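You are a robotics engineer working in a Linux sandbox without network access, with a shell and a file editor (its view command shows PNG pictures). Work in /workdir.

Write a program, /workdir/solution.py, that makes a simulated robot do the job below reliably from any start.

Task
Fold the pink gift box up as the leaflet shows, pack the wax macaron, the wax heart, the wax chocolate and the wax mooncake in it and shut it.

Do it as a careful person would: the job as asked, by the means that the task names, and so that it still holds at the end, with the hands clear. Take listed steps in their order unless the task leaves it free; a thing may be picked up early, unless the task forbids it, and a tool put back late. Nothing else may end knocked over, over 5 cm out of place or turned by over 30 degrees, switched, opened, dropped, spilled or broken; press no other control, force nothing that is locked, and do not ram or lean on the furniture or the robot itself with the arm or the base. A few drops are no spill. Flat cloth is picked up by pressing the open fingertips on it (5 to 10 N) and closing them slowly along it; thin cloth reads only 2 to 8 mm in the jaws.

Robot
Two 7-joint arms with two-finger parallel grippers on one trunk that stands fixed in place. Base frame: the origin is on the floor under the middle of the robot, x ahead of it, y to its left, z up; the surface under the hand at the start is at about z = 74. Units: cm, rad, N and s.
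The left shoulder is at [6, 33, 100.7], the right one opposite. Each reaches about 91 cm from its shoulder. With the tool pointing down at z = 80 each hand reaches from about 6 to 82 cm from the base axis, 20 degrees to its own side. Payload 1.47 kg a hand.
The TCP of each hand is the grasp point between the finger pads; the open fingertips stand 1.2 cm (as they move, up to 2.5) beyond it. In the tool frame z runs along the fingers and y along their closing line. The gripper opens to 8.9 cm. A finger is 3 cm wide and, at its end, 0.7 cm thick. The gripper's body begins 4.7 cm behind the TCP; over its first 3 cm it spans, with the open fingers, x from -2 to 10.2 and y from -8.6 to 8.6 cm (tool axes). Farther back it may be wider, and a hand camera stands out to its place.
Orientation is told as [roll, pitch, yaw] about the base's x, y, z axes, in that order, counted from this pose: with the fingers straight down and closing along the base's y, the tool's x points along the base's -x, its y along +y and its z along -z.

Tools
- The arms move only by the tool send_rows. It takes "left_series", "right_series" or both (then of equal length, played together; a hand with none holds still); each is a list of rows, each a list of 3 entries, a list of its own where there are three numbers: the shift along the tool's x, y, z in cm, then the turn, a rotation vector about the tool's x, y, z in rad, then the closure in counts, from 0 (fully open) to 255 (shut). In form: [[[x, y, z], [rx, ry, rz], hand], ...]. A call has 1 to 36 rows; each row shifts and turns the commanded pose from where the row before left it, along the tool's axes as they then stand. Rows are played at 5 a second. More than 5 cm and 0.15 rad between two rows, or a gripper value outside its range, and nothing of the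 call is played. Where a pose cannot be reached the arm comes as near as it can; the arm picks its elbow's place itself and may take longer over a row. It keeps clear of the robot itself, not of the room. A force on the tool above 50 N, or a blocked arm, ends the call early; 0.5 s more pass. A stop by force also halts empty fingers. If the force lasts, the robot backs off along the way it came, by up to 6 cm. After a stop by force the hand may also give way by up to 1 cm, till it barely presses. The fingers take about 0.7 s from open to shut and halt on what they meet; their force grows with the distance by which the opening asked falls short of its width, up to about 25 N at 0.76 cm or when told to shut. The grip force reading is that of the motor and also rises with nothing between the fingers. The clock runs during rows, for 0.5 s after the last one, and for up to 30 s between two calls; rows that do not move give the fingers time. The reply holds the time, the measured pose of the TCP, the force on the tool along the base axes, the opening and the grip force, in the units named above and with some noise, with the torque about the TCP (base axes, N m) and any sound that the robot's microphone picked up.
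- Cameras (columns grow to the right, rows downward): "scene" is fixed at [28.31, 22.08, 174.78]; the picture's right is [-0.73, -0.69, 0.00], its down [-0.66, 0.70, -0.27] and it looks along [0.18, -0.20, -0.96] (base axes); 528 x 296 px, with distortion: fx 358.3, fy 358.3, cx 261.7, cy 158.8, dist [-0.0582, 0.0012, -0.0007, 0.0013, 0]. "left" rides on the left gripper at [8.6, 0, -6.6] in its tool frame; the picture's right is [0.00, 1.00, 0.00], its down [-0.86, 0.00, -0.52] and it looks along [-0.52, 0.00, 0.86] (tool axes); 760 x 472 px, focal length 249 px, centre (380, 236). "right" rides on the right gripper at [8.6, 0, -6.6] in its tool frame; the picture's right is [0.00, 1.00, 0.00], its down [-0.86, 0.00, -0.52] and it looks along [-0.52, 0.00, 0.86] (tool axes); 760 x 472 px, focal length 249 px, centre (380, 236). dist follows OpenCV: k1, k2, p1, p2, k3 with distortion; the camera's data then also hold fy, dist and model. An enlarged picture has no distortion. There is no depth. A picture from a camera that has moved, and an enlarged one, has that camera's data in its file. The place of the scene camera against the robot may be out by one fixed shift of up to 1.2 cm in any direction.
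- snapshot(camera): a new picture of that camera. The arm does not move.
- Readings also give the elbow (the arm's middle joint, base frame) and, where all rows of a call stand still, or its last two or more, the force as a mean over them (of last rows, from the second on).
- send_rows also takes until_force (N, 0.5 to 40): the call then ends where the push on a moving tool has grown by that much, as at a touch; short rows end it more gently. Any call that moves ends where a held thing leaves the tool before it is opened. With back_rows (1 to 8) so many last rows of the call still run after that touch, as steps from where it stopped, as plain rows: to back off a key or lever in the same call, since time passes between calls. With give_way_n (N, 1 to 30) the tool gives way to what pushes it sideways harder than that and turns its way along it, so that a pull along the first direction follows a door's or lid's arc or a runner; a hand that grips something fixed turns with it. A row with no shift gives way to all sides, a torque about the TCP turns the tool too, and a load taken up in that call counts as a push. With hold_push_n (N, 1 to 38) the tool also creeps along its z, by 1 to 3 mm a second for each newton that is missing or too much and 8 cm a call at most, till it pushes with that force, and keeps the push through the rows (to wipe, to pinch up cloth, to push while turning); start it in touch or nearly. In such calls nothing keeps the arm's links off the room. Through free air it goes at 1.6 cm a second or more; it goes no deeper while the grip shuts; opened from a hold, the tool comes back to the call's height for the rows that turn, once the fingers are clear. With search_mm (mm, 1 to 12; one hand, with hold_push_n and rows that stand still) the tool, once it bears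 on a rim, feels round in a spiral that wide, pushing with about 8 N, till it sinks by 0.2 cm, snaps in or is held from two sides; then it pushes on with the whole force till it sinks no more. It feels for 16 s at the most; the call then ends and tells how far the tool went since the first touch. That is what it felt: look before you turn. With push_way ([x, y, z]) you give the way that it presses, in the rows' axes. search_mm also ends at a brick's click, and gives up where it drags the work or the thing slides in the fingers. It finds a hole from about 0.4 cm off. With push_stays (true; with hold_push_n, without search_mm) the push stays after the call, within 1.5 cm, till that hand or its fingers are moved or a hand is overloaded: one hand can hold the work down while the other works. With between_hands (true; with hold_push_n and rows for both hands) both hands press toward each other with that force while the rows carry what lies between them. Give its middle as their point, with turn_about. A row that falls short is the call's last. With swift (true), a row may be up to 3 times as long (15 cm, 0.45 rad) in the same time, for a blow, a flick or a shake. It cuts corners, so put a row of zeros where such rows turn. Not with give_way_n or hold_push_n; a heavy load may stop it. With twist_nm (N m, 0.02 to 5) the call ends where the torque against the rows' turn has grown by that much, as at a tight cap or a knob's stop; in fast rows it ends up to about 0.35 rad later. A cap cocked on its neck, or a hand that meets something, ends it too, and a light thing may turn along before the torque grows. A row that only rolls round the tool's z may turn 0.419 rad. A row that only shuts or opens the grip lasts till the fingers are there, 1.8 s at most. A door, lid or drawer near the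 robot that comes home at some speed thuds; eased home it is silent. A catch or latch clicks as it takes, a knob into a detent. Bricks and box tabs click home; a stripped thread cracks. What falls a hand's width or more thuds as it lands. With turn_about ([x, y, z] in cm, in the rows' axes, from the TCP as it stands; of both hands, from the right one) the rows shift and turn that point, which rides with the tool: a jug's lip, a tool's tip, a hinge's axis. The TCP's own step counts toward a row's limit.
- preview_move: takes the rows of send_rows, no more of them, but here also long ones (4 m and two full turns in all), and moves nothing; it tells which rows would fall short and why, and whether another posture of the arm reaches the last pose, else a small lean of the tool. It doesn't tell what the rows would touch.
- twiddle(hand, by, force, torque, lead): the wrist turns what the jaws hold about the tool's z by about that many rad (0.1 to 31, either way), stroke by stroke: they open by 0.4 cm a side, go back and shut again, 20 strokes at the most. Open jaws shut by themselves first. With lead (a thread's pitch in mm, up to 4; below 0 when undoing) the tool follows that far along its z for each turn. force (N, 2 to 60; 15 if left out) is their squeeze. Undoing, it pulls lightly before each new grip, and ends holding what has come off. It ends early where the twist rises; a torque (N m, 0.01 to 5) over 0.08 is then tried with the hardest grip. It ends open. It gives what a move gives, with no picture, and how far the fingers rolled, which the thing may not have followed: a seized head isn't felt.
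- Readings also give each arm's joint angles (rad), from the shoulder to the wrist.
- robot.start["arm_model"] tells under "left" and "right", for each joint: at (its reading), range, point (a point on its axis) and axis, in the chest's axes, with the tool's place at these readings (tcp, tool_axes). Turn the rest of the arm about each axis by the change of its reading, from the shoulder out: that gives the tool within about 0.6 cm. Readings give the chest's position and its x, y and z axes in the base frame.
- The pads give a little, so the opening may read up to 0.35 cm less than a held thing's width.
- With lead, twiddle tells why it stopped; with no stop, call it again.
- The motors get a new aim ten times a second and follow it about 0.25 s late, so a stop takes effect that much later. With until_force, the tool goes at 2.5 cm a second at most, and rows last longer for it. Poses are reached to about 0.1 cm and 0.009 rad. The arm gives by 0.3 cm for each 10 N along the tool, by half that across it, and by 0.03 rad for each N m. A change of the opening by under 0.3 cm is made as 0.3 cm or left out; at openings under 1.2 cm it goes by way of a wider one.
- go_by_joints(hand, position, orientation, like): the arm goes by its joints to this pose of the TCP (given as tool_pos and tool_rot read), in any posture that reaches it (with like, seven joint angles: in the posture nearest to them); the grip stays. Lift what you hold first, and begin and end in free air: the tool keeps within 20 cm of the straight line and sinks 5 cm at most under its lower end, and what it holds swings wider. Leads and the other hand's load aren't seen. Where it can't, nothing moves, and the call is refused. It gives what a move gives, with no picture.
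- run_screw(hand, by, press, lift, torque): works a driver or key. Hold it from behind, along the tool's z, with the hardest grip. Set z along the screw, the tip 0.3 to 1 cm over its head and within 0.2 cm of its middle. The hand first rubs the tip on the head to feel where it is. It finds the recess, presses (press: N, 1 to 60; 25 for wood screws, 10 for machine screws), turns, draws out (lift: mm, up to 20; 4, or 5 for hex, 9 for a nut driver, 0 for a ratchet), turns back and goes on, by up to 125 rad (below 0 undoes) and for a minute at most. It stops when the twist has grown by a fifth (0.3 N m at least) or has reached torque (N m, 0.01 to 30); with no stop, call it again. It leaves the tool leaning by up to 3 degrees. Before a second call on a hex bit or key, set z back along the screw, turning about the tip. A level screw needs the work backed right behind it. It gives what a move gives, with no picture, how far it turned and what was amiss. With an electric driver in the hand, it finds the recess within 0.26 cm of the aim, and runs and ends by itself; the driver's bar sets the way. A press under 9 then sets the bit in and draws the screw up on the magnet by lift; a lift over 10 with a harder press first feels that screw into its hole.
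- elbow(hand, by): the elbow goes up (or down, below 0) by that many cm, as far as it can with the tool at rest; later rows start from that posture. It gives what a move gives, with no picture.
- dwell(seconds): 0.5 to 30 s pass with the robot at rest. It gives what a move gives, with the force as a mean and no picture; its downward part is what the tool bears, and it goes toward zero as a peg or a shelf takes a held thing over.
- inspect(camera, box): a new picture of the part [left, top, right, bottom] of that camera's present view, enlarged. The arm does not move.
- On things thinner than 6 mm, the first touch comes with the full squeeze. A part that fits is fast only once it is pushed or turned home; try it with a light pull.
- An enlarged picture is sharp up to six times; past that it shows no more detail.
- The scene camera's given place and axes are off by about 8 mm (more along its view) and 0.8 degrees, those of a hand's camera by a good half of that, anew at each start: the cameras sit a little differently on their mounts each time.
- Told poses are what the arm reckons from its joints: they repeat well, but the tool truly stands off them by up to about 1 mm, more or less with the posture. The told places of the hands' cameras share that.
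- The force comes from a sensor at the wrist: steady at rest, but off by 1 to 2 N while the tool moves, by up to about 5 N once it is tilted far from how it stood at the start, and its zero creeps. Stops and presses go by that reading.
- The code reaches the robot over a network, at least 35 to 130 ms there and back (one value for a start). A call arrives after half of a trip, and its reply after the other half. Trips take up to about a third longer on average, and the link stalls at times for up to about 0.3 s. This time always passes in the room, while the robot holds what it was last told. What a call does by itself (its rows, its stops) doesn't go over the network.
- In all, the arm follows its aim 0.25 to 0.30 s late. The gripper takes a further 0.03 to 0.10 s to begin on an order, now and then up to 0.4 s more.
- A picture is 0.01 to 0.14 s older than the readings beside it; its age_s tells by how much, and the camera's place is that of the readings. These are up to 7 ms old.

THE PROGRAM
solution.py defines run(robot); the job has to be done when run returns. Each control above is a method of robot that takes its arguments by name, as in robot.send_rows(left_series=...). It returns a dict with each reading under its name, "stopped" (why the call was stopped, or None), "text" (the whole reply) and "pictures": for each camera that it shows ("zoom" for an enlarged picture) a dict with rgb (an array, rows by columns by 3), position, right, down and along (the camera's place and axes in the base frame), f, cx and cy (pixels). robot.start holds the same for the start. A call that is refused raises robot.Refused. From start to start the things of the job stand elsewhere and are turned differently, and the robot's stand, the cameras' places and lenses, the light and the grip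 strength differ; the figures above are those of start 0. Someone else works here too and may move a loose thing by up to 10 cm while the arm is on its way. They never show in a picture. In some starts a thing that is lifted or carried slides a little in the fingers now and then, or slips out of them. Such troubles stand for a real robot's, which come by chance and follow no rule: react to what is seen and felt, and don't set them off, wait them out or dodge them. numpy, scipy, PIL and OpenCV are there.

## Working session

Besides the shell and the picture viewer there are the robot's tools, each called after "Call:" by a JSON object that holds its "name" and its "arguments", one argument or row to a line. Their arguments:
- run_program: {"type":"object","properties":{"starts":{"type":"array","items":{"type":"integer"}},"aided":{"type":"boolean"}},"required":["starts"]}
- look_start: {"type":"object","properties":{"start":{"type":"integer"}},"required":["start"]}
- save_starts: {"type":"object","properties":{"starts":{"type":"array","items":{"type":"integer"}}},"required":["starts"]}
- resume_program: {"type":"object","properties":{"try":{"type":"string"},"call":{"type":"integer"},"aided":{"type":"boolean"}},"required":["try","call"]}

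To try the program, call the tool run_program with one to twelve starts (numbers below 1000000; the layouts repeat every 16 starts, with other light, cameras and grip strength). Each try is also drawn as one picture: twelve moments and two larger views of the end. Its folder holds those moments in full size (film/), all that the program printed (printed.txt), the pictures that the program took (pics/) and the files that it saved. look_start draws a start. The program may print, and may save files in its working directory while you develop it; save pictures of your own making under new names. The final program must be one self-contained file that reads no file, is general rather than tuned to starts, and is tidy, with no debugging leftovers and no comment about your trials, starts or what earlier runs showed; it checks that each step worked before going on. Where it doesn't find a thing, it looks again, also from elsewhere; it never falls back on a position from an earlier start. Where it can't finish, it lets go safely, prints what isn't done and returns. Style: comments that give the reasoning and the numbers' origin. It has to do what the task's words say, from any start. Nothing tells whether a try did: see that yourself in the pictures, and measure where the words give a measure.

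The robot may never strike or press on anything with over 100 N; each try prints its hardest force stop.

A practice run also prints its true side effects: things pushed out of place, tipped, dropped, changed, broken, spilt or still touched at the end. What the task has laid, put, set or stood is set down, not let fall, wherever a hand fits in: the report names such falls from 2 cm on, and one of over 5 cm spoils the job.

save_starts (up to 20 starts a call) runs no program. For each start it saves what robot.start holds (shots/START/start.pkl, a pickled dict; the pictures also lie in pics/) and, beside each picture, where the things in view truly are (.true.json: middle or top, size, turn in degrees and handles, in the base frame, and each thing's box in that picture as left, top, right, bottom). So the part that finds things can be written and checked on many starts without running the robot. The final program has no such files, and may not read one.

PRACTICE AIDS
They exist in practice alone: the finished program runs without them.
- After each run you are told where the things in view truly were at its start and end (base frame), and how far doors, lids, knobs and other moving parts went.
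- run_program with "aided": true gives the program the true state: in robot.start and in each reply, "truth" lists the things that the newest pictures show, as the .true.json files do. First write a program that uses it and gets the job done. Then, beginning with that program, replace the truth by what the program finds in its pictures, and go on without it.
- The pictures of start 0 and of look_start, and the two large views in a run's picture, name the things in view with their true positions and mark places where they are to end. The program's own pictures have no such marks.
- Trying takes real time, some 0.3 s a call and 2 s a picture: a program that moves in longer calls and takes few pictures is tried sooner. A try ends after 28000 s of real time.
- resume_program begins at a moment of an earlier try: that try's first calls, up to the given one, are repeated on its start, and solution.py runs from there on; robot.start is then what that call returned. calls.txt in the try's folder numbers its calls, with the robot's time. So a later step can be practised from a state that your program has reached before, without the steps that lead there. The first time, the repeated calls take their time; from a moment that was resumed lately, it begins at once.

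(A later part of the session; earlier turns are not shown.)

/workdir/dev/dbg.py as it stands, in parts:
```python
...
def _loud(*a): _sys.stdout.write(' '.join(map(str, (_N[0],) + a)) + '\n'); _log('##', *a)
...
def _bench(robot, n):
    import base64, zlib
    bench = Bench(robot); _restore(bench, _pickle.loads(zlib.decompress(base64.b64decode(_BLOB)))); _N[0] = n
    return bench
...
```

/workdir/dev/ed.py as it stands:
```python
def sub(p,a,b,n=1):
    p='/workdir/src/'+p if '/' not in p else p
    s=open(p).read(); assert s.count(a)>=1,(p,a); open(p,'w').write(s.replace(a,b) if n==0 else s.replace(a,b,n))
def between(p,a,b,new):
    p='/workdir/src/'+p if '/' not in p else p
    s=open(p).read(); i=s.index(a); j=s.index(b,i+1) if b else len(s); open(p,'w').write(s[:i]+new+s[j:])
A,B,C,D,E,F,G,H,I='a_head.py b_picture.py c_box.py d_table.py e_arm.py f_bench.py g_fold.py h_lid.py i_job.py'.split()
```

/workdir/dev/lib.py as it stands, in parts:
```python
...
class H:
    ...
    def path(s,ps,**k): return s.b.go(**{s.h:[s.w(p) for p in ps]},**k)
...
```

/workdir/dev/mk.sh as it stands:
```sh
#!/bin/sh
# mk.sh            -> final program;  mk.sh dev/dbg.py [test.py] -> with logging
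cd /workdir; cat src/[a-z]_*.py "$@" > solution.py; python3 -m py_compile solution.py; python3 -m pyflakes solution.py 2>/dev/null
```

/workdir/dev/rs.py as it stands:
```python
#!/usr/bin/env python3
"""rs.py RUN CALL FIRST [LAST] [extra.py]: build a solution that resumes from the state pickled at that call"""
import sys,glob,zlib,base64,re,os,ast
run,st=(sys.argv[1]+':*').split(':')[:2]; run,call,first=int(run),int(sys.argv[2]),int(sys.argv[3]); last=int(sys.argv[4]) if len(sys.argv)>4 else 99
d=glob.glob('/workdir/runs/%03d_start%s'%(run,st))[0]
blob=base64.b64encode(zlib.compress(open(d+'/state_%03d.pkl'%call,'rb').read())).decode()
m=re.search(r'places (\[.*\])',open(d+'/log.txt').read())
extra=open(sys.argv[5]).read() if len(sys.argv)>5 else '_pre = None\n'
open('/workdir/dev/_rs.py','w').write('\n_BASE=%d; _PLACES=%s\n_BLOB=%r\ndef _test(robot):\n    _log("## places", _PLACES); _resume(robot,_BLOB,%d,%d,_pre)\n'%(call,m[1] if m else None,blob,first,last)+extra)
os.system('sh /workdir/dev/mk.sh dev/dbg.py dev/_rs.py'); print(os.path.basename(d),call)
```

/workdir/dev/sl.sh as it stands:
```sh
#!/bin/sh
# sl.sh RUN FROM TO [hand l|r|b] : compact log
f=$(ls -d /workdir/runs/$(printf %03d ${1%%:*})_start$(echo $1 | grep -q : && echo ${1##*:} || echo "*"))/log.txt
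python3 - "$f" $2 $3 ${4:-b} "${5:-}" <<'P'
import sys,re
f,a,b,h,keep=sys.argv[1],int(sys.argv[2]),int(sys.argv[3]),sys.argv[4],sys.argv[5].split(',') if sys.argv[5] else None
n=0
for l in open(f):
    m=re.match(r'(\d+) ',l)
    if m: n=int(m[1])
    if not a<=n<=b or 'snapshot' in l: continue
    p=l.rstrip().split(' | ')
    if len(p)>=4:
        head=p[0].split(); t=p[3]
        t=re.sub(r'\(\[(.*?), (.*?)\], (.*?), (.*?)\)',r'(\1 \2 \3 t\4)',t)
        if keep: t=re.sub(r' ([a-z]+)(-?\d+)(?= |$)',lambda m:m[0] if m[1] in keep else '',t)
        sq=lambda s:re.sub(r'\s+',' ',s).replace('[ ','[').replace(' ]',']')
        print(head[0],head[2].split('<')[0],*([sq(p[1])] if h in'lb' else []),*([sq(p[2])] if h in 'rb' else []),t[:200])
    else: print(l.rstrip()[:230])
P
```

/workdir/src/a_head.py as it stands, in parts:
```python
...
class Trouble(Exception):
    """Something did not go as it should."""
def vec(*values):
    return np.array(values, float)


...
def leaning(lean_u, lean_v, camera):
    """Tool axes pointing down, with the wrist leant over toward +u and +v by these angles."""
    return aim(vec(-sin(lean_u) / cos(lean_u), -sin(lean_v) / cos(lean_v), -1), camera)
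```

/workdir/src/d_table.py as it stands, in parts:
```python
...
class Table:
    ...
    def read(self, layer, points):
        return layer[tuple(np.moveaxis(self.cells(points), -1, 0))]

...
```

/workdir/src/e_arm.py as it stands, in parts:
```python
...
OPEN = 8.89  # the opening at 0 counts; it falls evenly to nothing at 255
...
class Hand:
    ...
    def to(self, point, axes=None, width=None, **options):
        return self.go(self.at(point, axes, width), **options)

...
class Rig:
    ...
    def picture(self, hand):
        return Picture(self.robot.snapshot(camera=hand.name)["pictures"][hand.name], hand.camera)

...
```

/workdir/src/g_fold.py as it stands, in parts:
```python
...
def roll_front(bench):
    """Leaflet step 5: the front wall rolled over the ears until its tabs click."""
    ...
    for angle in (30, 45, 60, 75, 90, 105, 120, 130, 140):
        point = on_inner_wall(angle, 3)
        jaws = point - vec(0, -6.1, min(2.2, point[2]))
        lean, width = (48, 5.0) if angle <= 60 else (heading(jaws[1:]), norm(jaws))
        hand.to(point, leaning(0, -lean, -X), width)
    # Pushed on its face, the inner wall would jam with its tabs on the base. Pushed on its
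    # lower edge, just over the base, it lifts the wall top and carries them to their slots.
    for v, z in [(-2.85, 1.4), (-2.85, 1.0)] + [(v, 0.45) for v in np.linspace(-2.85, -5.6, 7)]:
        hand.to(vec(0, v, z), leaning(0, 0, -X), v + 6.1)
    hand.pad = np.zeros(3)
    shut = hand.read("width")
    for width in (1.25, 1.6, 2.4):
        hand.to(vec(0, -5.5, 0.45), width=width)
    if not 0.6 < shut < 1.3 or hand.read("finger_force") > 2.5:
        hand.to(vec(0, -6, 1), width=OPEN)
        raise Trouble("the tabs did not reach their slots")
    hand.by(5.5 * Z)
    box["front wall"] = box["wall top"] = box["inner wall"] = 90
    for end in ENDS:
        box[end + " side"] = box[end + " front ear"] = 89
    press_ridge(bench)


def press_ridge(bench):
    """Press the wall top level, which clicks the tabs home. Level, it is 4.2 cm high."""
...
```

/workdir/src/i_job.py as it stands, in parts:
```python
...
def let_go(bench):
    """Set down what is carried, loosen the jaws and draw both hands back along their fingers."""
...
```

```bash
cd /workdir; sh dev/sl.sh 83:14 296 330 l fw,wt,iw,fs,ns,ffe,nfe; echo; grep -n 'roll_front' runs/083_start13/log.txt | head -3; grep '^##' runs/083_start14/log.txt | cut -c1-200 | head -30
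```

```text
296 roll_front:1401 l [0.09 -14.08 10.99] F[-0.2 0.2 0.] w0.00 (52.9 -2.0 180.0 t0) wt15 ns88 nfe90 fs85 ffe90
look 297 roll_front:1402 s0.81 [53.15 -2.05  0.48] err [ 0.25 -0.05  0.48]
298 roll_front:1407 l [0.07 -13.21 8.14] F[-0.1 -0.3 -0.1] w2.47 (52.9 -2.0 180.0 t0) fw46 wt15 ns88 nfe90 fs85 ffe90
299 roll_front:1408 l [0.03 -8.42 6.62] F[-0.6 -0.9 -1.2] w2.47 (52.9 -2.0 180.0 t0) fw66 wt17 iw2 ns88 nfe90 fs85 ffe90
300 roll_front:1409 l [0.04 -6.12 6.82] F[-0.6 -1.1 -0.1] w4.99 (52.9 -2.0 180.0 t0) fw83 wt20 iw3 ns88 nfe90 fs85 ffe90
301 roll_front:1414 l [0.07 -4.29 7.32] F[0.1 -2.1 -0.4] w4.97 (52.9 -2.0 180.0 t0) fw91 wt25 iw5 ns88 nfe90 fs85 ffe90
302 roll_front:1414 l [0.07 -3.52 6.82] F[0.3 -2.4 1.] w4.99 (52.9 -2.0 180.0 t0) fw91 wt34 iw10 ns88 nfe90 fs85 ffe91
303 roll_front:1414 l [0.07 -2.94 6.12] F[0.4 -2.2 2.4] w4.99 (52.9 -2.0 180.0 t0) fw91 wt46 iw12 ns88 nfe91 fs85 ffe92
304 roll_front:1414 l [0.08 -2.48 5.23] F[-0.2 -1.9 2.4] w4.76 (52.9 -2.0 180.0 t0) fw91 wt61 iw12 ns88 nfe92 fs86 ffe94
305 roll_front:1414 l [0.03 -2.27 4.28] F[1.2 -1.9 2.9] w4.37 (52.9 -2.0 180.0 t0) fw91 wt77 iw12 ns88 nfe91 fs87 ffe96
306 roll_front:1414 l [0.04 -2.34 3.51] F[0. 0.2 2.4] w3.85 (52.9 -2.0 180.0 t0) fw91 wt91 iw11 ns89 nfe90 fs89 ffe95
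307 roll_front:1414 l [0.01 -2.6 2.88] F[0.2 -0.3 4.8] w3.59 (52.9 -2.0 180.0 t0) fw89 wt98 iw16 ns90 nfe90 fs90 ffe93
308 roll_front:1414 l [0.02 -2.83 2.49] F[1. -0.3 5.2] w3.25 (52.9 -2.0 180.0 t0) fw90 wt98 iw25 ns90 nfe90 fs90 ffe93
309 roll_front:1414 l [0.03 -3.15 2.02] F[-0.2 1. 2.1] w2.99 (52.9 -2.0 180.0 t0) fw90 wt97 iw37 ns90 nfe90 fs90 ffe92 stopped in row 1 (left hand): the held thing left the tool; the commanded pose is now the measured one
##   ! 309 roll_front:1414 stopped in row 1 (left hand): the held thing left the tool; the commanded pose is now the measured one
310 bear_down:732 l [0.01 -3.24 2.05] F[-0.6 1.4 2.] w2.99 (52.9 -2.0 180.0 t0) fw90 wt97 iw36 ns90 nfe90 fs90 ffe91
311 bear_down:732 l [0.02 -3.23 2.05] F[-0.9 1.3 2.2] w2.99 (52.9 -2.0 180.0 t0) fw90 wt97 iw36 ns90 nfe90 fs90 ffe91
312 bear_down:732 l [0.03 -3.23 2.06] F[-1.1 1.1 2.2] w2.99 (52.9 -2.0 180.0 t0) fw89 wt97 iw36 ns90 nfe90 fs90 ffe90
313 bear_down:732 l [0.03 -3.24 2.06] F[-1.1 1.1 2.4] w2.99 (52.9 -2.0 180.0 t0) fw89 wt97 iw36 ns90 nfe90 fs90 ffe90
314 roll_front:1414 l [0.03 -3.23 1.96] F[-0.3 0.3 3.7] w2.99 (52.9 -2.0 180.0 t0) fw89 wt97 iw37 ns90 nfe90 fs90 ffe90
315 roll_front:1418 l [0.02 -2.92 1.44] F[-0.3 0.6 2.9] w3.33 (52.9 -2.0 180.0 t0) fw89 wt98 iw40 ns90 nfe90 fs90 ffe90
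316 roll_front:1418 l [0.02 -2.9 1.08] F[-0.8 0.9 2.9] w3.35 (52.9 -2.0 180.0 t0) fw89 wt98 iw42 ns90 nfe90 fs90 ffe90
317 roll_front:1418 l [0.07 -3.02 0.33] F[2.2 -2.5 -1.8] w3.80 (52.9 -2.0 180.0 t0) fw84 wt54 iw77 ns88 nfe89 fs85 ffe89
318 roll_front:1418 l [0.04 -3.37 0.31] F[3.4 -1.9 -3.] w3.41 (52.9 -2.0 180.0 t0) fw85 wt25 iw107 ns88 nfe89 fs85 ffe89
319 roll_front:1418 l [0.05 -3.62 0.31] F[2.2 2. -4.2] w3.41 (53.0 -2.0 180.0 t0) fw85 wt24 iw108 ns88 nfe89 fs85 ffe89
320 roll_front:1418 l [0.06 -3.85 0.32] F[1.2 5.2 -5.] w3.35 (53.0 -2.0 180.0 t0) fw85 wt23 iw109 ns88 nfe89 fs85 ffe89
321 roll_front:1418 l [0.05 -4.2 0.42] F[1. 6.1 -5.1] w3.35 (53.0 -1.9 -180.0 t1) fw85 wt23 iw110 ns88 nfe89 fs86 ffe89
322 roll_front:1418 l [0.04 -4.48 0.41] F[0.5 8.7 -5.3] w3.35 (52.9 -1.7 -180.0 t0) fw85 wt22 iw111 ns88 nfe89 fs86 ffe89
323 roll_front:1418 l [0.14 -4.86 0.44] F[-0.4 10.5 -6.2] w3.33 (52.9 -1.4 180.0 t0) fw85 wt18 iw114 ns88 nfe89 fs86 ffe89
324 roll_front:1422 l [0.07 -4.79 0.36] F[-1.4 10.2 -4.9] w3.25 (52.8 -1.4 -180.0 t0) fw85 wt15 iw118 ns88 nfe89 fs86 ffe89
325 roll_front:1422 l [0.07 -4.85 0.31] F[-1.8 10.9 -3.8] w3.25 (52.8 -1.4 -180.0 t0) fw85 wt14 iw119 ns88 nfe89 fs87 ffe89
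326 roll_front:1422 l [0.07 -4.85 0.32] F[-1.9 10.7 -6.3] w3.20 (52.8 -1.4 -180.0 t0) fw85 wt13 iw120 ns88 nfe89 fs87 ffe89
327 roll_front:1424 l [0.01 -6.1 0.94] F[0.1 -0.2 -0.2] w8.89 (52.8 -1.4 -180.0 t0) fw51 wt36 iw70 ns88 nfe89 fs85 ffe88
## Trying again, since the tabs did not reach their slots
328 rise:700 l [-0.04 -6.14 0.94] F[-0.2 -0.4 -0.4] w8.89 (52.6 -2.0 -180.0 t0) fw50 wt36 iw70 ns88 nfe89 fs85 ffe88
329 grip:649 l [-0.04 -6.14 0.94] F[-0.1 -0.2 -0.4] w8.89 (52.6 -2.0 -180.0 t0) fw50 wt36 iw70 ns88 nfe89 fs85 ffe88
330 let_go:1748 l [-0.02 -6.14 6.93] F[-0.2 0. -0.4] w8.89 (52.6 -2.0 -180.0 t0) fw50 wt36 iw70 ns88 nfe89 fs85 ffe88

299:look 271 hold_base:1242<roll_front:1394 s0.93 [48.31  0.67  1.2 ] err [ 0.11 -0.03  0.2 ] 
306:278 418 roll_front:1397 send | l [-10.47  -1.97   3.03] F[ 0.1  0.3 -0.1] w0.00 | r [-0.06  2.5   1.18] F[-0.2  0.2 19.4] w0.00 | ([48.3, 0.8], -179.0, 0) fw46 wt16 ns84 nbe89 nfe90 fs78 fbe88 ffe90
307:279 420 roll_front:1398 send | l [-8.77 -2.2   3.11] F[-6.1 -0.1 -1.8] w0.00 | r [0.01 2.43 1.18] F[ 1.5 -0.2 19.8] w0.00 | ([48.2, 0.8], -178.0, 0) fw46 wt16 ns84 nbe89 nfe90 fs92 fbe88 ffe90
## survey edge 43.25 [ 63.34   4.4  160.31] mac[72.  28.5][ 0.1 -0. ] hea[57.2 25.7][0.2 0.3] cho[ 54.1 -22.7][ 0.2 -0.1] moo[ 56.3 -29. ][ 0.2 -0.1]
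## places [(50.0, -2.0), (52.55, -2.0), (52.55, 1.0)]
## plan 16 right chocolate [ 54.  -22.8] -> [ 62.8 -25.2] pick 9 put -22 lean 0
## plan 50 right mooncake [ 56.2 -29.1] -> [ 56.4 -30.4] pick 14 put 17 lean 0
##   ! 125 drag_up:1281<<genexpr>:1291 stopped in row 1 (right hand): the held thing left the tool; the commanded pose is now the measured one
## look 157 stand_by:956 s0.94 [50.05 -2.26  0.06] err [ 0.05 -0.06  0.06] fs88/83 ns88/87
## plan 159 right chocolate [ 63.  -25.3] -> [ 64.4 -26.4] pick -21 put 6 lean 0
## look 235 stand_by:956 s0.95 [53.05 -1.97  0.2 ] err [ 0.05 -0.07  0.2 ] fs80/80 ns81/80 fbe89/88 ffe92/90 nbe89/89 nfe90/90
## look 280 stand_by:956 s0.95 [52.88 -2.15  0.06] err [ 0.08 -0.05  0.06] fw48/46 wt14/15 iw0/1
##   ! 309 roll_front:1414 stopped in row 1 (left hand): the held thing left the tool; the commanded pose is now the measured one
## Trying again, since the tabs did not reach their slots
## look 340 stand_by:956 s0.93 [52.67 -2.01  0.46] err [ 0.07 -0.01  0.46] fw50/50 wt36/36 iw69/70
##   ! 374 roll_front:1418 stopped in row 1 (left hand): the held thing left the tool; the commanded pose is now the measured one
## look 408 stand_by:956 s0.93 [52.51 -1.75  2.37] err [ 0.11 -0.05  0.37] fw49/51 wt43/38 iw67/70
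##   ! 443 roll_front:1418 stopped in row 1 (left hand): the held thing left the tool; the commanded pose is now the measured one
##   ! 450 roll_front:1418 stopped in row 1 (left hand): the held thing left the tool; the commanded pose is now the measured one
## look 480 stand_by:956 s0.91 [52.65 -1.67  3.57] err [ 0.05 -0.07  0.57] fw48/50 wt43/38 iw66/70
##   ! 516 roll_front:1418 stopped in row 1 (left hand): the held thing left the tool; the commanded pose is now the measured one
##   ! 523 roll_front:1418 stopped in row 1 (left hand): the held thing left the tool; the commanded pose is now the measured one
## look 551 stand_by:956 s0.93 [52.62 -1.44  5.19] err [ 0.12 -0.04  0.19] fw50/51 wt42/38 iw67/70
## Stopped, since it did not work in four tries. Not done: roll it over; raise the back wall; fold the wings and the flap in; pack the sweets; shut the lid.
## end calls 557 clock 780.2 real 713
```

```bash
cd /workdir; for s in 4 7 10 12; do n=$(grep 'roll_front' runs/083_start$s/log.txt | grep -v '^#' | grep -v '^look' | tail -1 | cut -d' ' -f1); echo "== $s $n"; sh dev/sl.sh 83:$s $((n-24)) $((n-8)) l fw,wt,iw | cut -c1-150; done
```

```text
== 4 302
278 bear_down:732 l [-0.03 -3.15 2.04] F[-1.1 0. 0.9] w3.00 (52.4 -4.2 -179.0 t0) fw90 wt98 iw36
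279 bear_down:732 l [-0.03 -3.15 2.04] F[-1.2 0. 1.] w3.00 (52.4 -4.2 -179.0 t0) fw90 wt98 iw36
280 roll_front:1414 l [-0.03 -3.16 2.02] F[-0.4 -0.3 3.6] w3.00 (52.4 -4.2 -179.0 t0) fw90 wt98 iw36
281 roll_front:1418 l [-0.05 -2.83 1.55] F[-0. -0.8 3.9] w3.33 (52.4 -4.2 -179.0 t0) fw90 wt98 iw38
282 roll_front:1418 l [-0.08 -2.81 1.29] F[0.1 -1. 4.9] w3.33 (52.4 -4.2 -179.0 t0) fw90 wt98 iw40
283 roll_front:1418 l [-0.04 -2.79 0.59] F[-0.4 -0.2 3.3] w3.37 (52.4 -4.2 -179.0 t0) fw90 wt98 iw40
284 roll_front:1418 l [0.01 -3.31 0.41] F[1.3 0.7 0.2] w2.84 (52.4 -4.2 -179.0 t0) fw89 wt97 iw52
285 roll_front:1418 l [-0.01 -3.72 0.4] F[2.4 0.5 0.] w2.48 (52.4 -4.2 -179.0 t0) fw89 wt97 iw58
286 roll_front:1418 l [-0.05 -4.02 0.4] F[0.7 3. -0.1] w2.41 (52.4 -4.2 -179.0 t0) fw88 wt96 iw62
287 roll_front:1418 l [-0.04 -4.52 0.5] F[-0.3 3.2 -0.1] w1.88 (52.4 -4.2 -180.0 t0) fw88 wt79 iw87
288 roll_front:1418 l [-0.06 -5.02 0.5] F[-0.3 3.2 0.6] w1.19 (52.4 -4.2 -180.0 t0) fw89 wt70 iw105
289 roll_front:1418 l [-0.03 -5.42 0.51] F[-1.2 4.5 0.] w0.92 (52.4 -4.1 -180.0 t0) fw90 wt72 iw108
290 roll_front:1422 l [-0.06 -5.49 0.41] F[-0.2 0.1 0.2] w1.25 (52.4 -4.1 -179.0 t0) fw89 wt78 iw100
291 roll_front:1422 l [-0.04 -5.5 0.42] F[-0.1 0. 0.2] w1.55 (52.4 -4.1 -179.0 t0) fw89 wt79 iw100
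292 roll_front:1422 l [-0.02 -5.5 0.46] F[-0.1 0.1 0.2] w2.38 (52.4 -4.1 -179.0 t0) fw89 wt79 iw100
293 roll_front:1426 l [-0.05 -5.5 5.94] F[-0.2 0.2 0.3] w2.38 (52.4 -4.1 -179.0 t0) fw89 wt79 iw100
294 press:721 l [-0.04 -5.53 5.79] F[-0.1 0.1 0.] w0.00 (52.4 -4.1 -179.0 t0) fw89 wt79 iw100
== 7 305
281 bear_down:732 l [-0.02 -3.36 0.33] F[-1.8 -1.2 0.6] w2.92 (57.7 -3.8 -180.0 t0) fw88 wt96 iw52
282 bear_down:732 l [-0.02 -3.36 0.33] F[-2.1 -1.3 0.5] w2.92 (57.7 -3.8 -180.0 t0) fw88 wt96 iw52
283 bear_down:732 l [-0.02 -3.37 0.33] F[-2.3 -1.3 0.6] w2.92 (57.7 -3.8 -180.0 t0) fw88 wt96 iw52
284 bear_down:732 l [-0.01 -3.37 0.33] F[-2.2 -1.6 0.5] w2.92 (57.7 -3.8 -180.0 t0) fw89 wt96 iw52
285 bear_down:732 l [-0.01 -3.37 0.33] F[-2.2 -1.5 0.7] w2.92 (57.7 -3.8 -180.0 t0) fw89 wt96 iw52
286 roll_front:1418 l [-0.01 -3.36 0.32] F[-1.9 -0.8 0.2] w2.92 (57.7 -3.8 -180.0 t0) fw89 wt96 iw52
287 roll_front:1418 l [-0.01 -3.79 0.35] F[-1.8 -0.4 0.2] w2.48 (57.7 -3.8 -180.0 t0) fw89 wt96 iw59
288 roll_front:1418 l [-0.02 -4.19 0.39] F[-1.1 -0.8 0.4] w2.16 (57.7 -3.8 -180.0 t0) fw89 wt87 iw75
289 roll_front:1418 l [-0.01 -4.65 0.42] F[0.2 -1. 1.8] w1.72 (57.7 -3.8 -180.0 t0) fw89 wt76 iw93
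290 roll_front:1418 l [-0.03 -5.25 0.45] F[-1. -2.5 2.4] w0.92 (57.7 -3.9 -180.0 t0) fw90 wt72 iw108
291 roll_front:1418 l [-0.03 -5.47 0.47] F[-1.7 0.7 1.7] w0.92 (57.7 -3.9 -180.0 t0) fw90 wt72 iw108
292 roll_front:1422 l [0.04 -5.55 0.36] F[0.5 -1.5 0.5] w1.24 (57.7 -3.9 -180.0 t0) fw89 wt78 iw101
293 roll_front:1422 l [-0.04 -5.51 0.38] F[-0.2 -0.5 0.5] w1.56 (57.7 -3.9 -180.0 t0) fw89 wt78 iw100
294 roll_front:1422 l [-0.01 -5.52 0.42] F[-0.4 -0.4 0.6] w2.36 (57.7 -3.9 -180.0 t0) fw89 wt79 iw100
295 roll_front:1426 l [0.04 -5.5 5.82] F[-0.2 -0.2 -0.2] w2.36 (57.7 -3.9 -180.0 t0) fw89 wt79 iw100
296 press:721 l [-0.01 -5.51 5.7] F[-0.2 -0.2 0.3] w0.00 (57.7 -3.9 -180.0 t0) fw89 wt79 iw100
297 press:723 l [-0.01 -5.5 4.32] F[-0. -0.1 0.2] w0.00 (57.7 -3.9 -180.0 t0) fw89 wt81 iw98 heard: click, click
== 10 310
286 roll_front:1414 l [-0.01 -2.61 2.5] F[1.3 -0.5 5.4] w3.33 (51.6 -3.7 -180.0 t0) fw91 wt98 iw22
287 roll_front:1414 l [-0.02 -2.95 2.14] F[1.5 -0.2 6.5] w3.01 (51.6 -3.7 -180.0 t0) fw91 wt98 iw32
288 roll_front:1418 l [-0.09 -2.66 1.64] F[0.5 -0.2 5.2] w3.33 (51.6 -3.7 -180.0 t0) fw91 wt98 iw35
289 roll_front:1418 l [-0.06 -2.64 1.26] F[0.3 -0.1 4.6] w3.33 (51.6 -3.7 -180.0 t0) fw91 wt98 iw39
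290 roll_front:1418 l [0.01 -2.62 0.56] F[0.4 0.9 3.1] w3.36 (51.6 -3.7 -180.0 t0) fw91 wt98 iw41
291 roll_front:1418 l [0.03 -3.1 0.34] F[-2.8 2.8 0.3] w3.01 (51.6 -3.7 -180.0 t0) fw88 wt97 iw49
292 roll_front:1418 l [0.05 -3.59 0.32] F[-2.1 2. 0.2] w2.53 (51.6 -3.7 -180.0 t0) fw88 wt97 iw59
293 roll_front:1418 l [0.04 -3.88 0.31] F[-2.1 3.9 0.3] w2.40 (51.6 -3.7 -179.0 t0) fw88 wt96 iw62
294 roll_front:1418 l [0.08 -4.31 0.4] F[-1.6 4.2 0.2] w1.92 (51.6 -3.7 -179.0 t0) fw88 wt81 iw85
295 roll_front:1418 l [0.07 -4.94 0.43] F[-0.9 2.6 1.] w1.12 (51.6 -3.7 -179.0 t0) fw90 wt70 iw107
296 roll_front:1418 l [0.06 -5.25 0.43] F[-0.6 4.9 0.3] w0.96 (51.6 -3.7 -179.0 t0) fw90 wt72 iw108
297 roll_front:1422 l [0.06 -5.47 0.36] F[0.5 -0.6 0.4] w1.28 (51.6 -3.7 -179.0 t0) fw89 wt79 iw100
298 roll_front:1422 l [0.08 -5.46 0.36] F[0.3 -0.6 0.3] w1.57 (51.6 -3.7 -179.0 t0) fw89 wt79 iw100
299 roll_front:1422 l [0.11 -5.47 0.4] F[0.4 -0.6 0.2] w2.37 (51.6 -3.7 -179.0 t0) fw89 wt79 iw100
300 roll_front:1426 l [0.06 -5.55 5.93] F[0.5 -0.6 0.3] w2.37 (51.6 -3.7 -179.0 t0) fw89 wt79 iw100
301 press:721 l [0.07 -5.52 5.74] F[0.1 -0.6 0.1] w0.00 (51.6 -3.7 -179.0 t0) fw89 wt79 iw100
302 press:723 l [0.08 -5.51 4.28] F[0.2 -0.1 0.7] w0.00 (51.6 -3.7 -179.0 t0) fw89 wt81 iw98 heard: click, click
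== 12 268
244 roll_front:1418 l [0.01 -2.81 0.37] F[-0.8 2.2 1.6] w3.31 (52.0 -0.8 -177.0 t0) fw89 wt98 iw42
245 roll_front:1418 l [0. -3.26 0.35] F[-0.5 2. 0.3] w2.97 (52.0 -0.8 -177.0 t0) fw88 wt98 iw49
246 roll_front:1418 l [-0.03 -3.76 0.32] F[-0.4 0.6 -0.2] w2.48 (52.0 -0.8 -177.0 t0) fw88 wt87 iw70 stopped in row 1 (left hand): the held thing left
##   ! 246 roll_front:1418 stopped in row 1 (left hand): the held thing left the tool; the commanded pose is now the measured one
247 bear_down:732 l [-0.05 -3.79 0.32] F[-1.2 -0.3 -0.2] w2.48 (52.0 -0.8 -177.0 t0) fw88 wt87 iw70
248 bear_down:732 l [-0.03 -3.76 0.32] F[-1.8 -0.7 -0.2] w2.48 (52.0 -0.8 -177.0 t0) fw88 wt87 iw70
249 bear_down:732 l [-0.04 -3.75 0.34] F[-2.2 -0.8 -0.4] w2.48 (52.0 -0.8 -177.0 t0) fw88 wt87 iw70
250 bear_down:732 l [-0.04 -3.75 0.34] F[-2.4 -1. -0.3] w2.48 (52.0 -0.8 -177.0 t0) fw88 wt87 iw70
251 roll_front:1418 l [-0.01 -3.77 0.33] F[-2.1 -0.6 -1.9] w2.48 (52.0 -0.8 -177.0 t0) fw88 wt87 iw70
252 roll_front:1418 l [-0.01 -4.16 0.45] F[-1.1 -0.3 -1.] w2.12 (52.0 -0.8 -177.0 t0) fw88 wt86 iw77
253 roll_front:1418 l [-0.02 -4.64 0.47] F[-0.7 -0.6 -0.3] w1.56 (52.0 -0.8 -177.0 t0) fw89 wt73 iw98
254 roll_front:1418 l [-0.03 -5.06 0.48] F[-2.1 0.9 -0.6] w1.15 (52.0 -0.8 -177.0 t0) fw90 wt70 iw106
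255 roll_front:1418 l [-0.02 -5.37 0.48] F[-1.6 2.7 -1.1] w0.92 (52.0 -0.7 -177.0 t0) fw90 wt71 iw109
256 roll_front:1422 l [-0.03 -5.48 0.44] F[-0.1 -0.5 -0.4] w1.24 (52.0 -0.7 -177.0 t0) fw89 wt78 iw101
257 roll_front:1422 l [-0. -5.48 0.44] F[-0.1 0. -0.3] w1.56 (52.0 -0.7 -177.0 t0) fw89 wt79 iw100
258 roll_front:1422 l [0.02 -5.48 0.48] F[0. 0.3 -0.4] w2.37 (52.0 -0.7 -177.0 t0) fw89 wt79 iw100
259 roll_front:1426 l [0.05 -5.52 5.95] F[-0.6 0.2 -0.1] w2.37 (52.0 -0.7 -177.0 t0) fw89 wt79 iw100
260 press:721 l [-0.06 -5.55 5.8] F[-0.2 -0.2 -0.2] w0.00 (52.0 -0.7 -177.0 t0) fw89 wt79 iw100
```

```bash
cd /workdir; python3 - <<'E'
import sys; sys.path.insert(0,'/workdir/dev')
from ed import *
sub(G,'''        hand.to(vec(0, v, z), leaning(0, 0, -X), v + 6.1)
    hand.pad = np.zeros(3)
    shut = hand.read("width")
    for width in (1.25, 1.6, 2.4):
        hand.to(vec(0, -5.5, 0.45), width=width)
    if not 0.6 < shut < 1.3 or hand.read("finger_force") > 2.5:
        hand.to(vec(0, -6, 1), width=OPEN)
        raise Trouble("the tabs did not reach their slots")
''','''        hand.to(vec(0, v, z), leaning(0, 0, -X), v + 6.1)
        # The jaws lag by up to 0.55 cm once the tabs are on the base, and by 0.2 before that.
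        if hand.read("width") - (v + 6.1) > (0.9 if v < -4 else 0.45):
            hand.to(vec(0, -1, 1), width=OPEN)
            raise Trouble("the inner wall's edge has slid up the pad")
    # A new grip, higher up, drags the inner wall down so that the tabs enter the slots.
    hand.pad = np.zeros(3)
    for z, width in ((0.45, 1.3), (1.3, 1.3), (1.3, 0.5), (1.3, 0.5), (0.5, 0.5), (0, 0.5), (-0.3, 0.5)):
        hand.to(vec(0, -5.55, z), width=width, step=0.3)
    hand.to(hand.tip)
    for width in (1.25, 1.6, 2.4):
        hand.to(vec(0, -5.5, 0.8), width=width)
    if hand.read("finger_force") > 2.5:
        hand.to(vec(0, -6, 1), width=OPEN)
        raise Trouble("the tabs did not reach their slots")
''')
E
python3 dev/rs.py 83:14 340 4 4
```

```text
083_start14 340
```

Call:
{"name": "resume_program", "arguments": {
  "try": "083_start14",
  "call": 340,
  "aided": true
}}

```text
start 14: the program ran to its end; ended at 894 s after 315 calls; force stops 0; side effects: none; picture: runs/084_start14/film.png
truly, at the start (base frame, cm): pink gift box middle [63.1, 4.4, 74.1], turned 160.0 degrees; wax macaron middle [71.9, 28.5, 75.0], turned -45.0 degrees; pink gift box inside top [63.1, 4.3, 74.3], turned 160.0 degrees; wax heart middle [57.0, 25.4, 74.9], turned -31.0 degrees; wax chocolate middle [53.9, -22.6, 74.8], turned -170.0 degrees; wax mooncake middle [56.1, -28.9, 74.9], turned -151.0 degrees; core pin middle [52.0, 35.5, 77.3], turned -90.0 degrees; core pin middle [52.0, 39.5, 77.3], turned -90.0 degrees; pink gift box right front ear middle [56.8, 15.2, 74.1], turned to -0.0 degrees (shut 90.0, open 0.0); pink gift box right lid wing middle [49.8, -7.2, 74.1], turned to 0.0 degrees (shut 90.0, open 0.0); pink gift box lid flap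 middle [55.6, -16.4, 74.1], turned to 0.0 degrees (shut 90.0, open 0.0); core pin middle [52.0, 43.5, 77.3], turned -90.0 degrees; pink gift box right side middle [54.1, 7.7, 74.1], turned to 0.0 degrees (shut 90.0, open 0.0); pin block middle [52.0, 41.5, 75.0], turned -90.0 degrees; pink gift box lid middle [57.9, -9.9, 74.1], turned to -0.0 degrees (shut 90.0, open 0.0); brass thumb nut middle [62.0, 37.5, 74.8], turned -90.0 degrees
truly, at the end (base frame, cm): pink gift box middle [52.4, -1.6, 74.2], turned -175.0 degrees; wax macaron middle [71.9, 28.5, 75.0], turned -45.0 degrees; pink gift box inside top [52.4, -1.7, 74.3], turned -175.0 degrees; wax heart middle [57.0, 25.4, 74.9], turned -31.0 degrees; wax chocolate middle [64.1, -26.4, 74.8], turned -173.0 degrees; wax mooncake middle [56.3, -30.4, 74.9], turned -147.0 degrees; pink gift box inner wall middle [51.7, 5.1, 78.5], turned to 69.9 degrees (shut 90.0, open 0.0); pink gift box wall top middle [51.6, 6.8, 77.5], turned to 38.3 degrees (shut 90.0, open 0.0); pink gift box front wall middle [51.7, 5.6, 75.7], turned to 49.9 degrees (shut 90.0, open 0.0); pink gift box left front ear middle [57.2, 4.5, 76.3], turned to 89.9 degrees (shut 90.0, open 0.0); pink gift box right front ear middle [46.6, 3.6, 76.2], turned to 87.7 degrees (shut 90.0, open 0.0); pink gift box left back ear middle [58.5, -6.6, 76.3], turned to 88.1 degrees (shut 90.0, open 0.0); pink gift box right back ear middle [47.4, -7.7, 76.2], turned to 88.9 degrees (shut 90.0, open 0.0); pink gift box lid middle [53.8, -16.7, 74.2], turned to -0.1 degrees (shut 90.0, open 0.0); pink gift box back wall middle [53.1, -9.4, 74.2], turned to 0.0 degrees (shut 90.0, open 0.0); pink gift box left side middle [60.2, -0.8, 76.1], turned to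 85.2 degrees (shut 90.0, open 0.0)
truly, parts that move: pink gift box right front ear turns from 90 (shut) to 0 (open) degrees: -0 at the start, -29.1 to 152.7 on the way, 87.7 at the end; pink gift box right lid wing turns from 90 (shut) to 0 (open) degrees: 0 at the start, 0 to 0.3 on the way, 0.2 at the end; pink gift box lid flap turns from 90 (shut) to 0 (open) degrees: 0 at the start, 0 to 0.2 on the way, 0.1 at the end; pink gift box right side turns from 90 (shut) to 0 (open) degrees: 0 at the start, -0.3 to 146.6 on the way, 87.9 at the end; pink gift box lid turns from 90 (shut) to 0 (open) degrees: -0 at the start, -0.1 to -0 on the way, -0.1 at the end; pink gift box right back ear turns from 90 (shut) to 0 (open) degrees: 0 at the start, -29 to 153.1 on the way, 88.9 at the end; pink gift box front wall turns from 90 (shut) to 0 (open) degrees: -0 at the start, -0.1 to 90.8 on the way, 49.9 at the end; pink gift box wall top turns from 90 (shut) to 0 (open) degrees: -0 at the start, -0.1 to 98.3 on the way, 38.3 at the end
655 end calls 655 clock 893.7 real 424
```

```bash
cd /workdir; sh dev/sl.sh 84 356 425 l fw,wt,iw | cut -c1-150 | grep -v bear_down; grep '^##' runs/084*/log.txt | cut -c1-200
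```

```text
356 roll_front:1398 l [8.91 -2. 3.03] F[8.2 -1.6 3.7] w0.00 (52.6 -1.9 -180.0 t0) fw50 wt36 iw70
357 roll_front:1399 l [10.52 -2.02 10.08] F[-0.1 -0.3 0.2] w0.00 (52.6 -1.9 -180.0 t0) fw50 iw70
358 roll_front:1401 l [0.06 -14.07 11.03] F[-0. -0.1 -0.2] w0.00 (52.6 -1.9 -180.0 t0) fw50 wt36 iw70
look 359 roll_front:1402<_resume:1876 s0.80 [52.86 -1.94  0.8 ] err [ 0.26 -0.04  0.8 ]
360 roll_front:1407 l [0.09 -13.18 8.15] F[0.2 0.2 -0.4] w2.47 (52.6 -1.9 -180.0 t0) fw50 wt36 iw69
361 roll_front:1408 l [0.05 -8.32 6.63] F[-0.3 -0.1 -0.2] w2.47 (52.6 -1.9 -180.0 t0) fw50 wt36 iw69
362 roll_front:1409 l [0.05 -6.03 6.81] F[-0.1 -0.1 -0.4] w4.99 (52.6 -1.9 -180.0 t0) fw50 wt36 iw69
363 roll_front:1414 l [0.01 -4.26 7.37] F[-0.2 -1.7 -0.5] w4.99 (52.6 -1.9 -180.0 t0) fw65 wt36 iw69
364 roll_front:1414 l [0.08 -3.55 6.88] F[-0.6 -2.6 -0.1] w4.99 (52.6 -1.9 -180.0 t0) fw73 wt36 iw69
365 roll_front:1414 l [0.02 -2.98 6.05] F[-0.2 -3.4 1.2] w5.04 (52.6 -1.9 -180.0 t0) fw81 wt36 iw69
366 roll_front:1414 l [0.08 -2.5 5.18] F[-0.3 -3.4 -0.1] w4.81 (52.6 -1.9 -180.0 t0) fw83 wt36 iw69
367 roll_front:1414 l [0.09 -2.34 4.15] F[0.4 -3.1 -0.4] w4.45 (52.6 -1.9 -180.0 t0) fw83 wt36 iw69
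368 roll_front:1414 l [0.12 -2.5 3.31] F[0.4 -4.7 -0.1] w4.08 (52.6 -1.9 -180.0 t0) fw81 wt39 iw76
369 roll_front:1414 l [0.13 -2.73 2.61] F[-0.1 -2.7 -0.1] w3.87 (52.6 -2.0 -180.0 t0) fw80 wt24 iw88
370 roll_front:1414 l [0.14 -2.94 2.17] F[1.1 -3.1 0.6] w3.72 (52.6 -2.0 -179.0 t0) fw84 wt14 iw102
371 roll_front:1414 l [0.12 -3.2 2.11] F[4.9 -4.7 6.8] w3.64 (52.6 -2.0 -179.0 t0) fw84 wt8 iw110
372 roll_front:1418 l [0.12 -2.87 1.65] F[2.6 -3. 4.4] w3.56 (52.6 -2.0 -179.0 t0) fw87 wt16 iw106
373 roll_front:1418 l [0.11 -2.86 1.08] F[2. -1.8 1.9] w3.41 (52.6 -2.0 -179.0 t0) fw88 wt32 iw100
374 roll_front:1418 l [0.15 -2.93 0.41] F[0.3 -1.6 0.2] w3.33 (52.6 -2.0 -179.0 t0) fw87 wt45 iw92 stopped in row 1 (left hand): the held thing left t
##   ! 374 roll_front:1418<_resume:1876 stopped in row 1 (left hand): the held thing left the tool; the commanded pose is now the measured one
380 roll_front:1418 l [0.08 -2.84 0.4] F[2.7 -1.4 0.5] w3.35 (52.6 -2.0 -179.0 t0) fw88 wt45 iw90
381 roll_front:1418 l [0.08 -3.3 0.38] F[2.1 -1.2 -0.1] w2.99 (52.6 -2.0 -179.0 t0) fw87 wt31 iw110
382 roll_front:1418 l [0.02 -3.84 0.35] F[1.8 -1.9 0.1] w2.08 (52.7 -2.1 -180.0 t0) fw89 wt48 iw112
383 roll_front:1418 l [0.03 -4.2 0.35] F[2.6 -0.9 0.1] w1.92 (52.7 -2.1 -180.0 t0) fw89 wt51 iw112
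384 roll_front:1418 l [-0.03 -4.61 0.45] F[1. 0.3 -0.6] w1.48 (52.7 -2.1 -180.0 t0) fw90 wt56 iw115 stopped in row 1 (left hand): the held thing left 
##   ! 384 roll_front:1418<_resume:1876 stopped in row 1 (left hand): the held thing left the tool; the commanded pose is now the measured one
389 roll_front:1418 l [-0. -4.66 0.42] F[-2.1 0. -0.5] w1.48 (52.7 -2.1 -180.0 t0) fw90 wt57 iw114
390 roll_front:1418 l [0.02 -5.16 0.43] F[-2.4 0.5 -0.1] w0.91 (52.7 -2.1 -180.0 t0) fw91 wt60 iw119
391 roll_front:1418 l [0.04 -5.41 0.44] F[-3.1 3.3 -0.1] w0.91 (52.7 -2.1 -179.0 t0) fw91 wt60 iw119
392 roll_front:1426 l [0.1 -5.49 0.5] F[0.4 1.4 0.4] w1.35 (52.7 -2.0 -179.0 t0) fw90 wt60 iw113
393 roll_front:1426 l [0.07 -5.47 1.2] F[0.5 3. -1.4] w1.40 (52.7 -2.0 -179.0 t0) fw90 wt59 iw112
394 roll_front:1426 l [0.07 -5.62 1.21] F[1.7 -1.9 0.7] w0.91 (52.7 -2.0 -179.0 t0) fw90 wt62 iw118
395 roll_front:1426 l [0.07 -5.62 1.21] F[1.7 -2.1 0.7] w0.91 (52.7 -2.0 -179.0 t0) fw90 wt62 iw118
396 roll_front:1426 l [0.07 -5.61 1.2] F[7. -5. 14.5] w0.91 (52.7 -2.0 -179.0 t0) fw90 wt62 iw118
397 roll_front:1426 l [0.06 -5.61 1.19] F[11.4 -7.9 23.6] w0.91 (52.7 -2.1 -180.0 t0) fw90 wt63 iw117
398 roll_front:1426 l [-0.02 -5.6 1.03] F[11.1 -9.1 24.9] w0.96 (52.7 -2.1 -180.0 t0) fw90 wt66 iw114
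399 roll_front:1427 l [-0.02 -5.62 1.01] F[-1.6 0.1 0.2] w0.91 (52.8 -2.1 -180.0 t0) fw90 wt66 iw114
400 roll_front:1429 l [0.03 -5.48 0.85] F[-0.8 1.5 2.5] w1.27 (52.8 -2.1 -180.0 t0) fw89 wt66 iw107
401 roll_front:1429 l [0.06 -5.45 0.76] F[0. 1.3 0.6] w1.61 (52.8 -2.1 -180.0 t0) fw89 wt66 iw104
402 roll_front:1429 l [0.05 -5.49 0.79] F[-0.1 0.9 1.2] w2.44 (52.8 -2.1 -180.0 t0) fw88 wt66 iw100
403 roll_front:1433 l [0.05 -5.52 6.17] F[-0.2 0.3 0.1] w2.39 (52.7 -2.1 -179.0 t0) fw51 wt38 iw70
404 press:721 l [0.08 -5.61 5.76] F[0.4 -0. -0.2] w0.00 (52.7 -2.1 -179.0 t0) fw51 wt38 iw70
405 press:723 l [0.06 -5.62 4.42] F[-0.2 -0.2 0.6] w0.00 (52.7 -2.1 -179.0 t0) fw49 wt44 iw79
413 press_ridge:1446 l [0.67 -5.86 4.16] F[-1.7 0.2 2.1] w0.00 (52.6 -1.9 -179.0 t0) fw52 wt44 iw82
414 rise:700 l [0.77 -5.8 4.15] F[-0.6 -0.5 3.] w0.00 (52.6 -1.9 -179.0 t0) fw52 wt44 iw82
415 rise:700 l [0.77 -5.79 4.15] F[-0.7 -0.2 2.4] w0.00 (52.6 -1.9 -179.0 t0) fw52 wt44 iw82
416 swing:706 l [0.77 -5.79 4.15] F[-0.4 -0.5 3.3] w0.00 (52.6 -1.9 -179.0 t0) fw52 wt44 iw82
417 rise:700 l [0.74 -5.88 10.08] F[-0.4 -0.6 0.4] w0.00 (52.5 -1.8 -179.0 t0) fw51 wt38 iw70
418 rise:700 l [0.75 -5.88 12.04] F[-0.3 0. -0.4] w0.00 (52.5 -1.8 -179.0 t0) fw51 wt38 iw70
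419 swing:706 l [-0. -8.03 11.97] F[-0.6 0. -0.3] w0.00 (52.5 -1.8 -179.0 t0) fw51 wt38 iw70
## look 421 stand_by:956<_resume:1876 s0.93 [52.61 -1.85  1.9 ] err [ 0.11 -0.05  0.9 ] fw50/51 wt42/38 iw67/70
422 swing:706 l [-0.01 -11.98 12.04] F[-0.2 -0.1 0.4] w0.00 (52.5 -1.8 -179.0 t0) fw51 wt38 iw70
423 swing:706 l [-0.01 -11.97 12.02] F[-0.4 0. 0.3] w0.00 (52.5 -1.8 -179.0 t0) fw51 wt38 iw70
look 424 hold_base:1242<roll_front:1394 s0.71 [52.68 -1.97  2.07] err [ 0.18 -0.17  1.07]
425 press:721 l [0.02 -12.1 12.02] F[-0.1 -0.1 0.2] w0.00 (52.5 -1.8 -179.0 t0) fw51 wt38 iw70
## places [(50.0, -2.0), (52.55, -2.0), (52.55, 1.0)]
##   ! 374 roll_front:1418<_resume:1876 stopped in row 1 (left hand): the held thing left the tool; the commanded pose is now the measured one
##   ! 384 roll_front:1418<_resume:1876 stopped in row 1 (left hand): the held thing left the tool; the commanded pose is now the measured one
## look 421 stand_by:956<_resume:1876 s0.93 [52.61 -1.85  1.9 ] err [ 0.11 -0.05  0.9 ] fw50/51 wt42/38 iw67/70
## look 489 stand_by:956<_resume:1876 s0.92 [52.56 -1.75  3.19] err [ 0.06 -0.05  0.19] fw49/50 wt43/38 iw66/70
##   ! 522 roll_front:1418<_resume:1876 stopped in row 1 (left hand): the held thing left the tool; the commanded pose is now the measured one
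##   ! 530 roll_front:1418<_resume:1876 stopped in row 1 (left hand): the held thing left the tool; the commanded pose is now the measured one
##   ! 537 roll_front:1418<_resume:1876 stopped in row 1 (left hand): the held thing left the tool; the commanded pose is now the measured one
## look 576 stand_by:956<_resume:1876 s0.93 [52.59 -1.77  4.24] err [ 0.09 -0.07  0.24] fw49/51 wt43/38 iw67/70
##   ! 613 roll_front:1418<_resume:1876 stopped in row 1 (left hand): the held thing left the tool; the commanded pose is now the measured one
## look 653 stand_by:956<_resume:1876 s0.93 [52.46 -1.59  5.88] err [0.06 0.01 0.88] fw48/50 wt43/38 iw66/70
## STOPPED it did not work in four tries
## end calls 655 clock 893.7 real 424
```

```bash
cd /workdir; grep -n clicked src/*.py; python3 - <<'E'
import sys; sys.path.insert(0,'/workdir/dev')
from ed import *
sub(G,'(0.5, 0.5), (0, 0.5), (-0.3, 0.5)):','(0, 0.5), (-0.3, 0.5), (-0.6, 0.5), (-0.9, 0.5)):')
E
cat > dev/x2.py <<'E'
_pre=None
def _test(robot):
    b=_bench(robot,_BASE)
    try: roll_front(b)
    except Trouble as t: _loud(t); let_go(b)
    b.picture(b.left)
E
python3 dev/rs.py 83:14 340 4 4 dev/x2.py
```

```text
src/e_arm.py:207:        self.clicked = False
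src/e_arm.py:218:        self.clicked |= "click" in self.reading["text"]
083_start14 340
```

Call:
{"name": "resume_program", "arguments": {
  "try": "083_start14",
  "call": 340,
  "aided": true
}}

```text
start 14: the program ran to its end; ended at 574 s after 51 calls; force stops 0; side effects: none; picture: runs/085_start14/film.png
truly, at the start (base frame, cm): pink gift box middle [63.1, 4.4, 74.1], turned 160.0 degrees; wax macaron middle [71.9, 28.5, 75.0], turned -45.0 degrees; pink gift box inside top [63.1, 4.3, 74.3], turned 160.0 degrees; wax heart middle [57.0, 25.4, 74.9], turned -31.0 degrees; wax chocolate middle [53.9, -22.6, 74.8], turned -170.0 degrees; wax mooncake middle [56.1, -28.9, 74.9], turned -151.0 degrees; core pin middle [52.0, 35.5, 77.3], turned -90.0 degrees; core pin middle [52.0, 39.5, 77.3], turned -90.0 degrees; pink gift box right front ear middle [56.8, 15.2, 74.1], turned to -0.0 degrees (shut 90.0, open 0.0); pink gift box right lid wing middle [49.8, -7.2, 74.1], turned to 0.0 degrees (shut 90.0, open 0.0); pink gift box lid flap middle [55.6, -16.4, 74.1], turned to 0.0 degrees (shut 90.0, open 0.0); core pin middle [52.0, 43.5, 77.3], turned -90.0 degrees; pink gift box right side middle [54.1, 7.7, 74.1], turned to 0.0 degrees (shut 90.0, open 0.0); pin block middle [52.0, 41.5, 75.0], turned -90.0 degrees; pink gift box lid middle [57.9, -9.9, 74.1], turned to -0.0 degrees (shut 90.0, open 0.0); brass thumb nut middle [62.0, 37.5, 74.8], turned -90.0 degrees
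truly, at the end (base frame, cm): pink gift box middle [52.4, -2.3, 74.1], turned -179.0 degrees; wax macaron middle [71.9, 28.5, 75.0], turned -45.0 degrees; pink gift box inside top [52.4, -2.4, 74.3], turned -179.0 degrees; wax heart middle [57.0, 25.4, 74.9], turned -31.0 degrees; wax chocolate middle [64.1, -26.4, 74.8], turned -173.0 degrees; pink gift box inner wall middle [52.3, 4.6, 78.8], turned to 69.5 degrees (shut 90.0, open 0.0); pink gift box wall top middle [52.3, 6.2, 77.5], turned to 28.6 degrees (shut 90.0, open 0.0); pink gift box front wall middle [52.3, 4.9, 75.7], turned to 50.5 degrees (shut 90.0, open 0.0); pink gift box left front ear middle [57.7, 3.4, 76.3], turned to 89.5 degrees (shut 90.0, open 0.0); pink gift box right front ear middle [47.0, 3.2, 76.2], turned to 89.5 degrees (shut 90.0, open 0.0); pink gift box right back ear middle [47.0, -8.0, 76.2], turned to 89.1 degrees (shut 90.0, open 0.0); pink gift box back wall middle [52.6, -10.1, 74.2], turned to 0.1 degrees (shut 90.0, open 0.0); pink gift box left back ear middle [58.1, -7.8, 76.3], turned to 88.3 degrees (shut 90.0, open 0.0); pink gift box left side middle [60.2, -2.1, 76.1], turned to 85.1 degrees (shut 90.0, open 0.0); pink gift box right side middle [44.7, -2.4, 76.1], turned to 87.9 degrees (shut 90.0, open 0.0); pink gift box lid middle [52.7, -17.5, 74.2], turned to -0.0 degrees (shut 90.0, open 0.0)
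truly, parts that move: pink gift box right front ear turns from 90 (shut) to 0 (open) degrees: -0 at the start, -0 to 89.5 on the way, 89.5 at the end; pink gift box right lid wing turns from 90 (shut) to 0 (open) degrees: 0 at the start, 0 to 0.2 on the way, 0.2 at the end; pink gift box lid flap turns from 90 (shut) to 0 (open) degrees: 0 at the start, 0 to 0 on the way, 0 at the end; pink gift box right side turns from 90 (shut) to 0 (open) degrees: 0 at the start, 0 to 92.3 on the way, 87.9 at the end; pink gift box lid turns from 90 (shut) to 0 (open) degrees: -0 at the start, -0.1 to -0 on the way, -0 at the end; pink gift box inner wall turns from 90 (shut) to 0 (open) degrees: 69.5 at the start, 69.4 to 114.3 on the way, 69.5 at the end; pink gift box wall top turns from 90 (shut) to 0 (open) degrees: 35.9 at the start, 10.3 to 48.6 on the way, 28.6 at the end; pink gift box front wall turns from 90 (shut) to 0 (open) degrees: 50.3 at the start, 50.2 to 86.6 on the way, 50.5 at the end
386 the inner wall's edge has slid up the pad
391 end calls 391 clock 573.6 real 64
```

```bash
cd /workdir; sh dev/sl.sh 85 390 425 l fw,wt,iw | cut -c1-150 | grep -v bear_down
```

```text
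390 let_go:1755 l [0.03 -0.95 6.95] F[-0. -0.2 -0.5] w8.89 (52.4 -2.3 -179.0 t0) fw50 wt29 iw70
## end calls 391 clock 573.6 real 64
```

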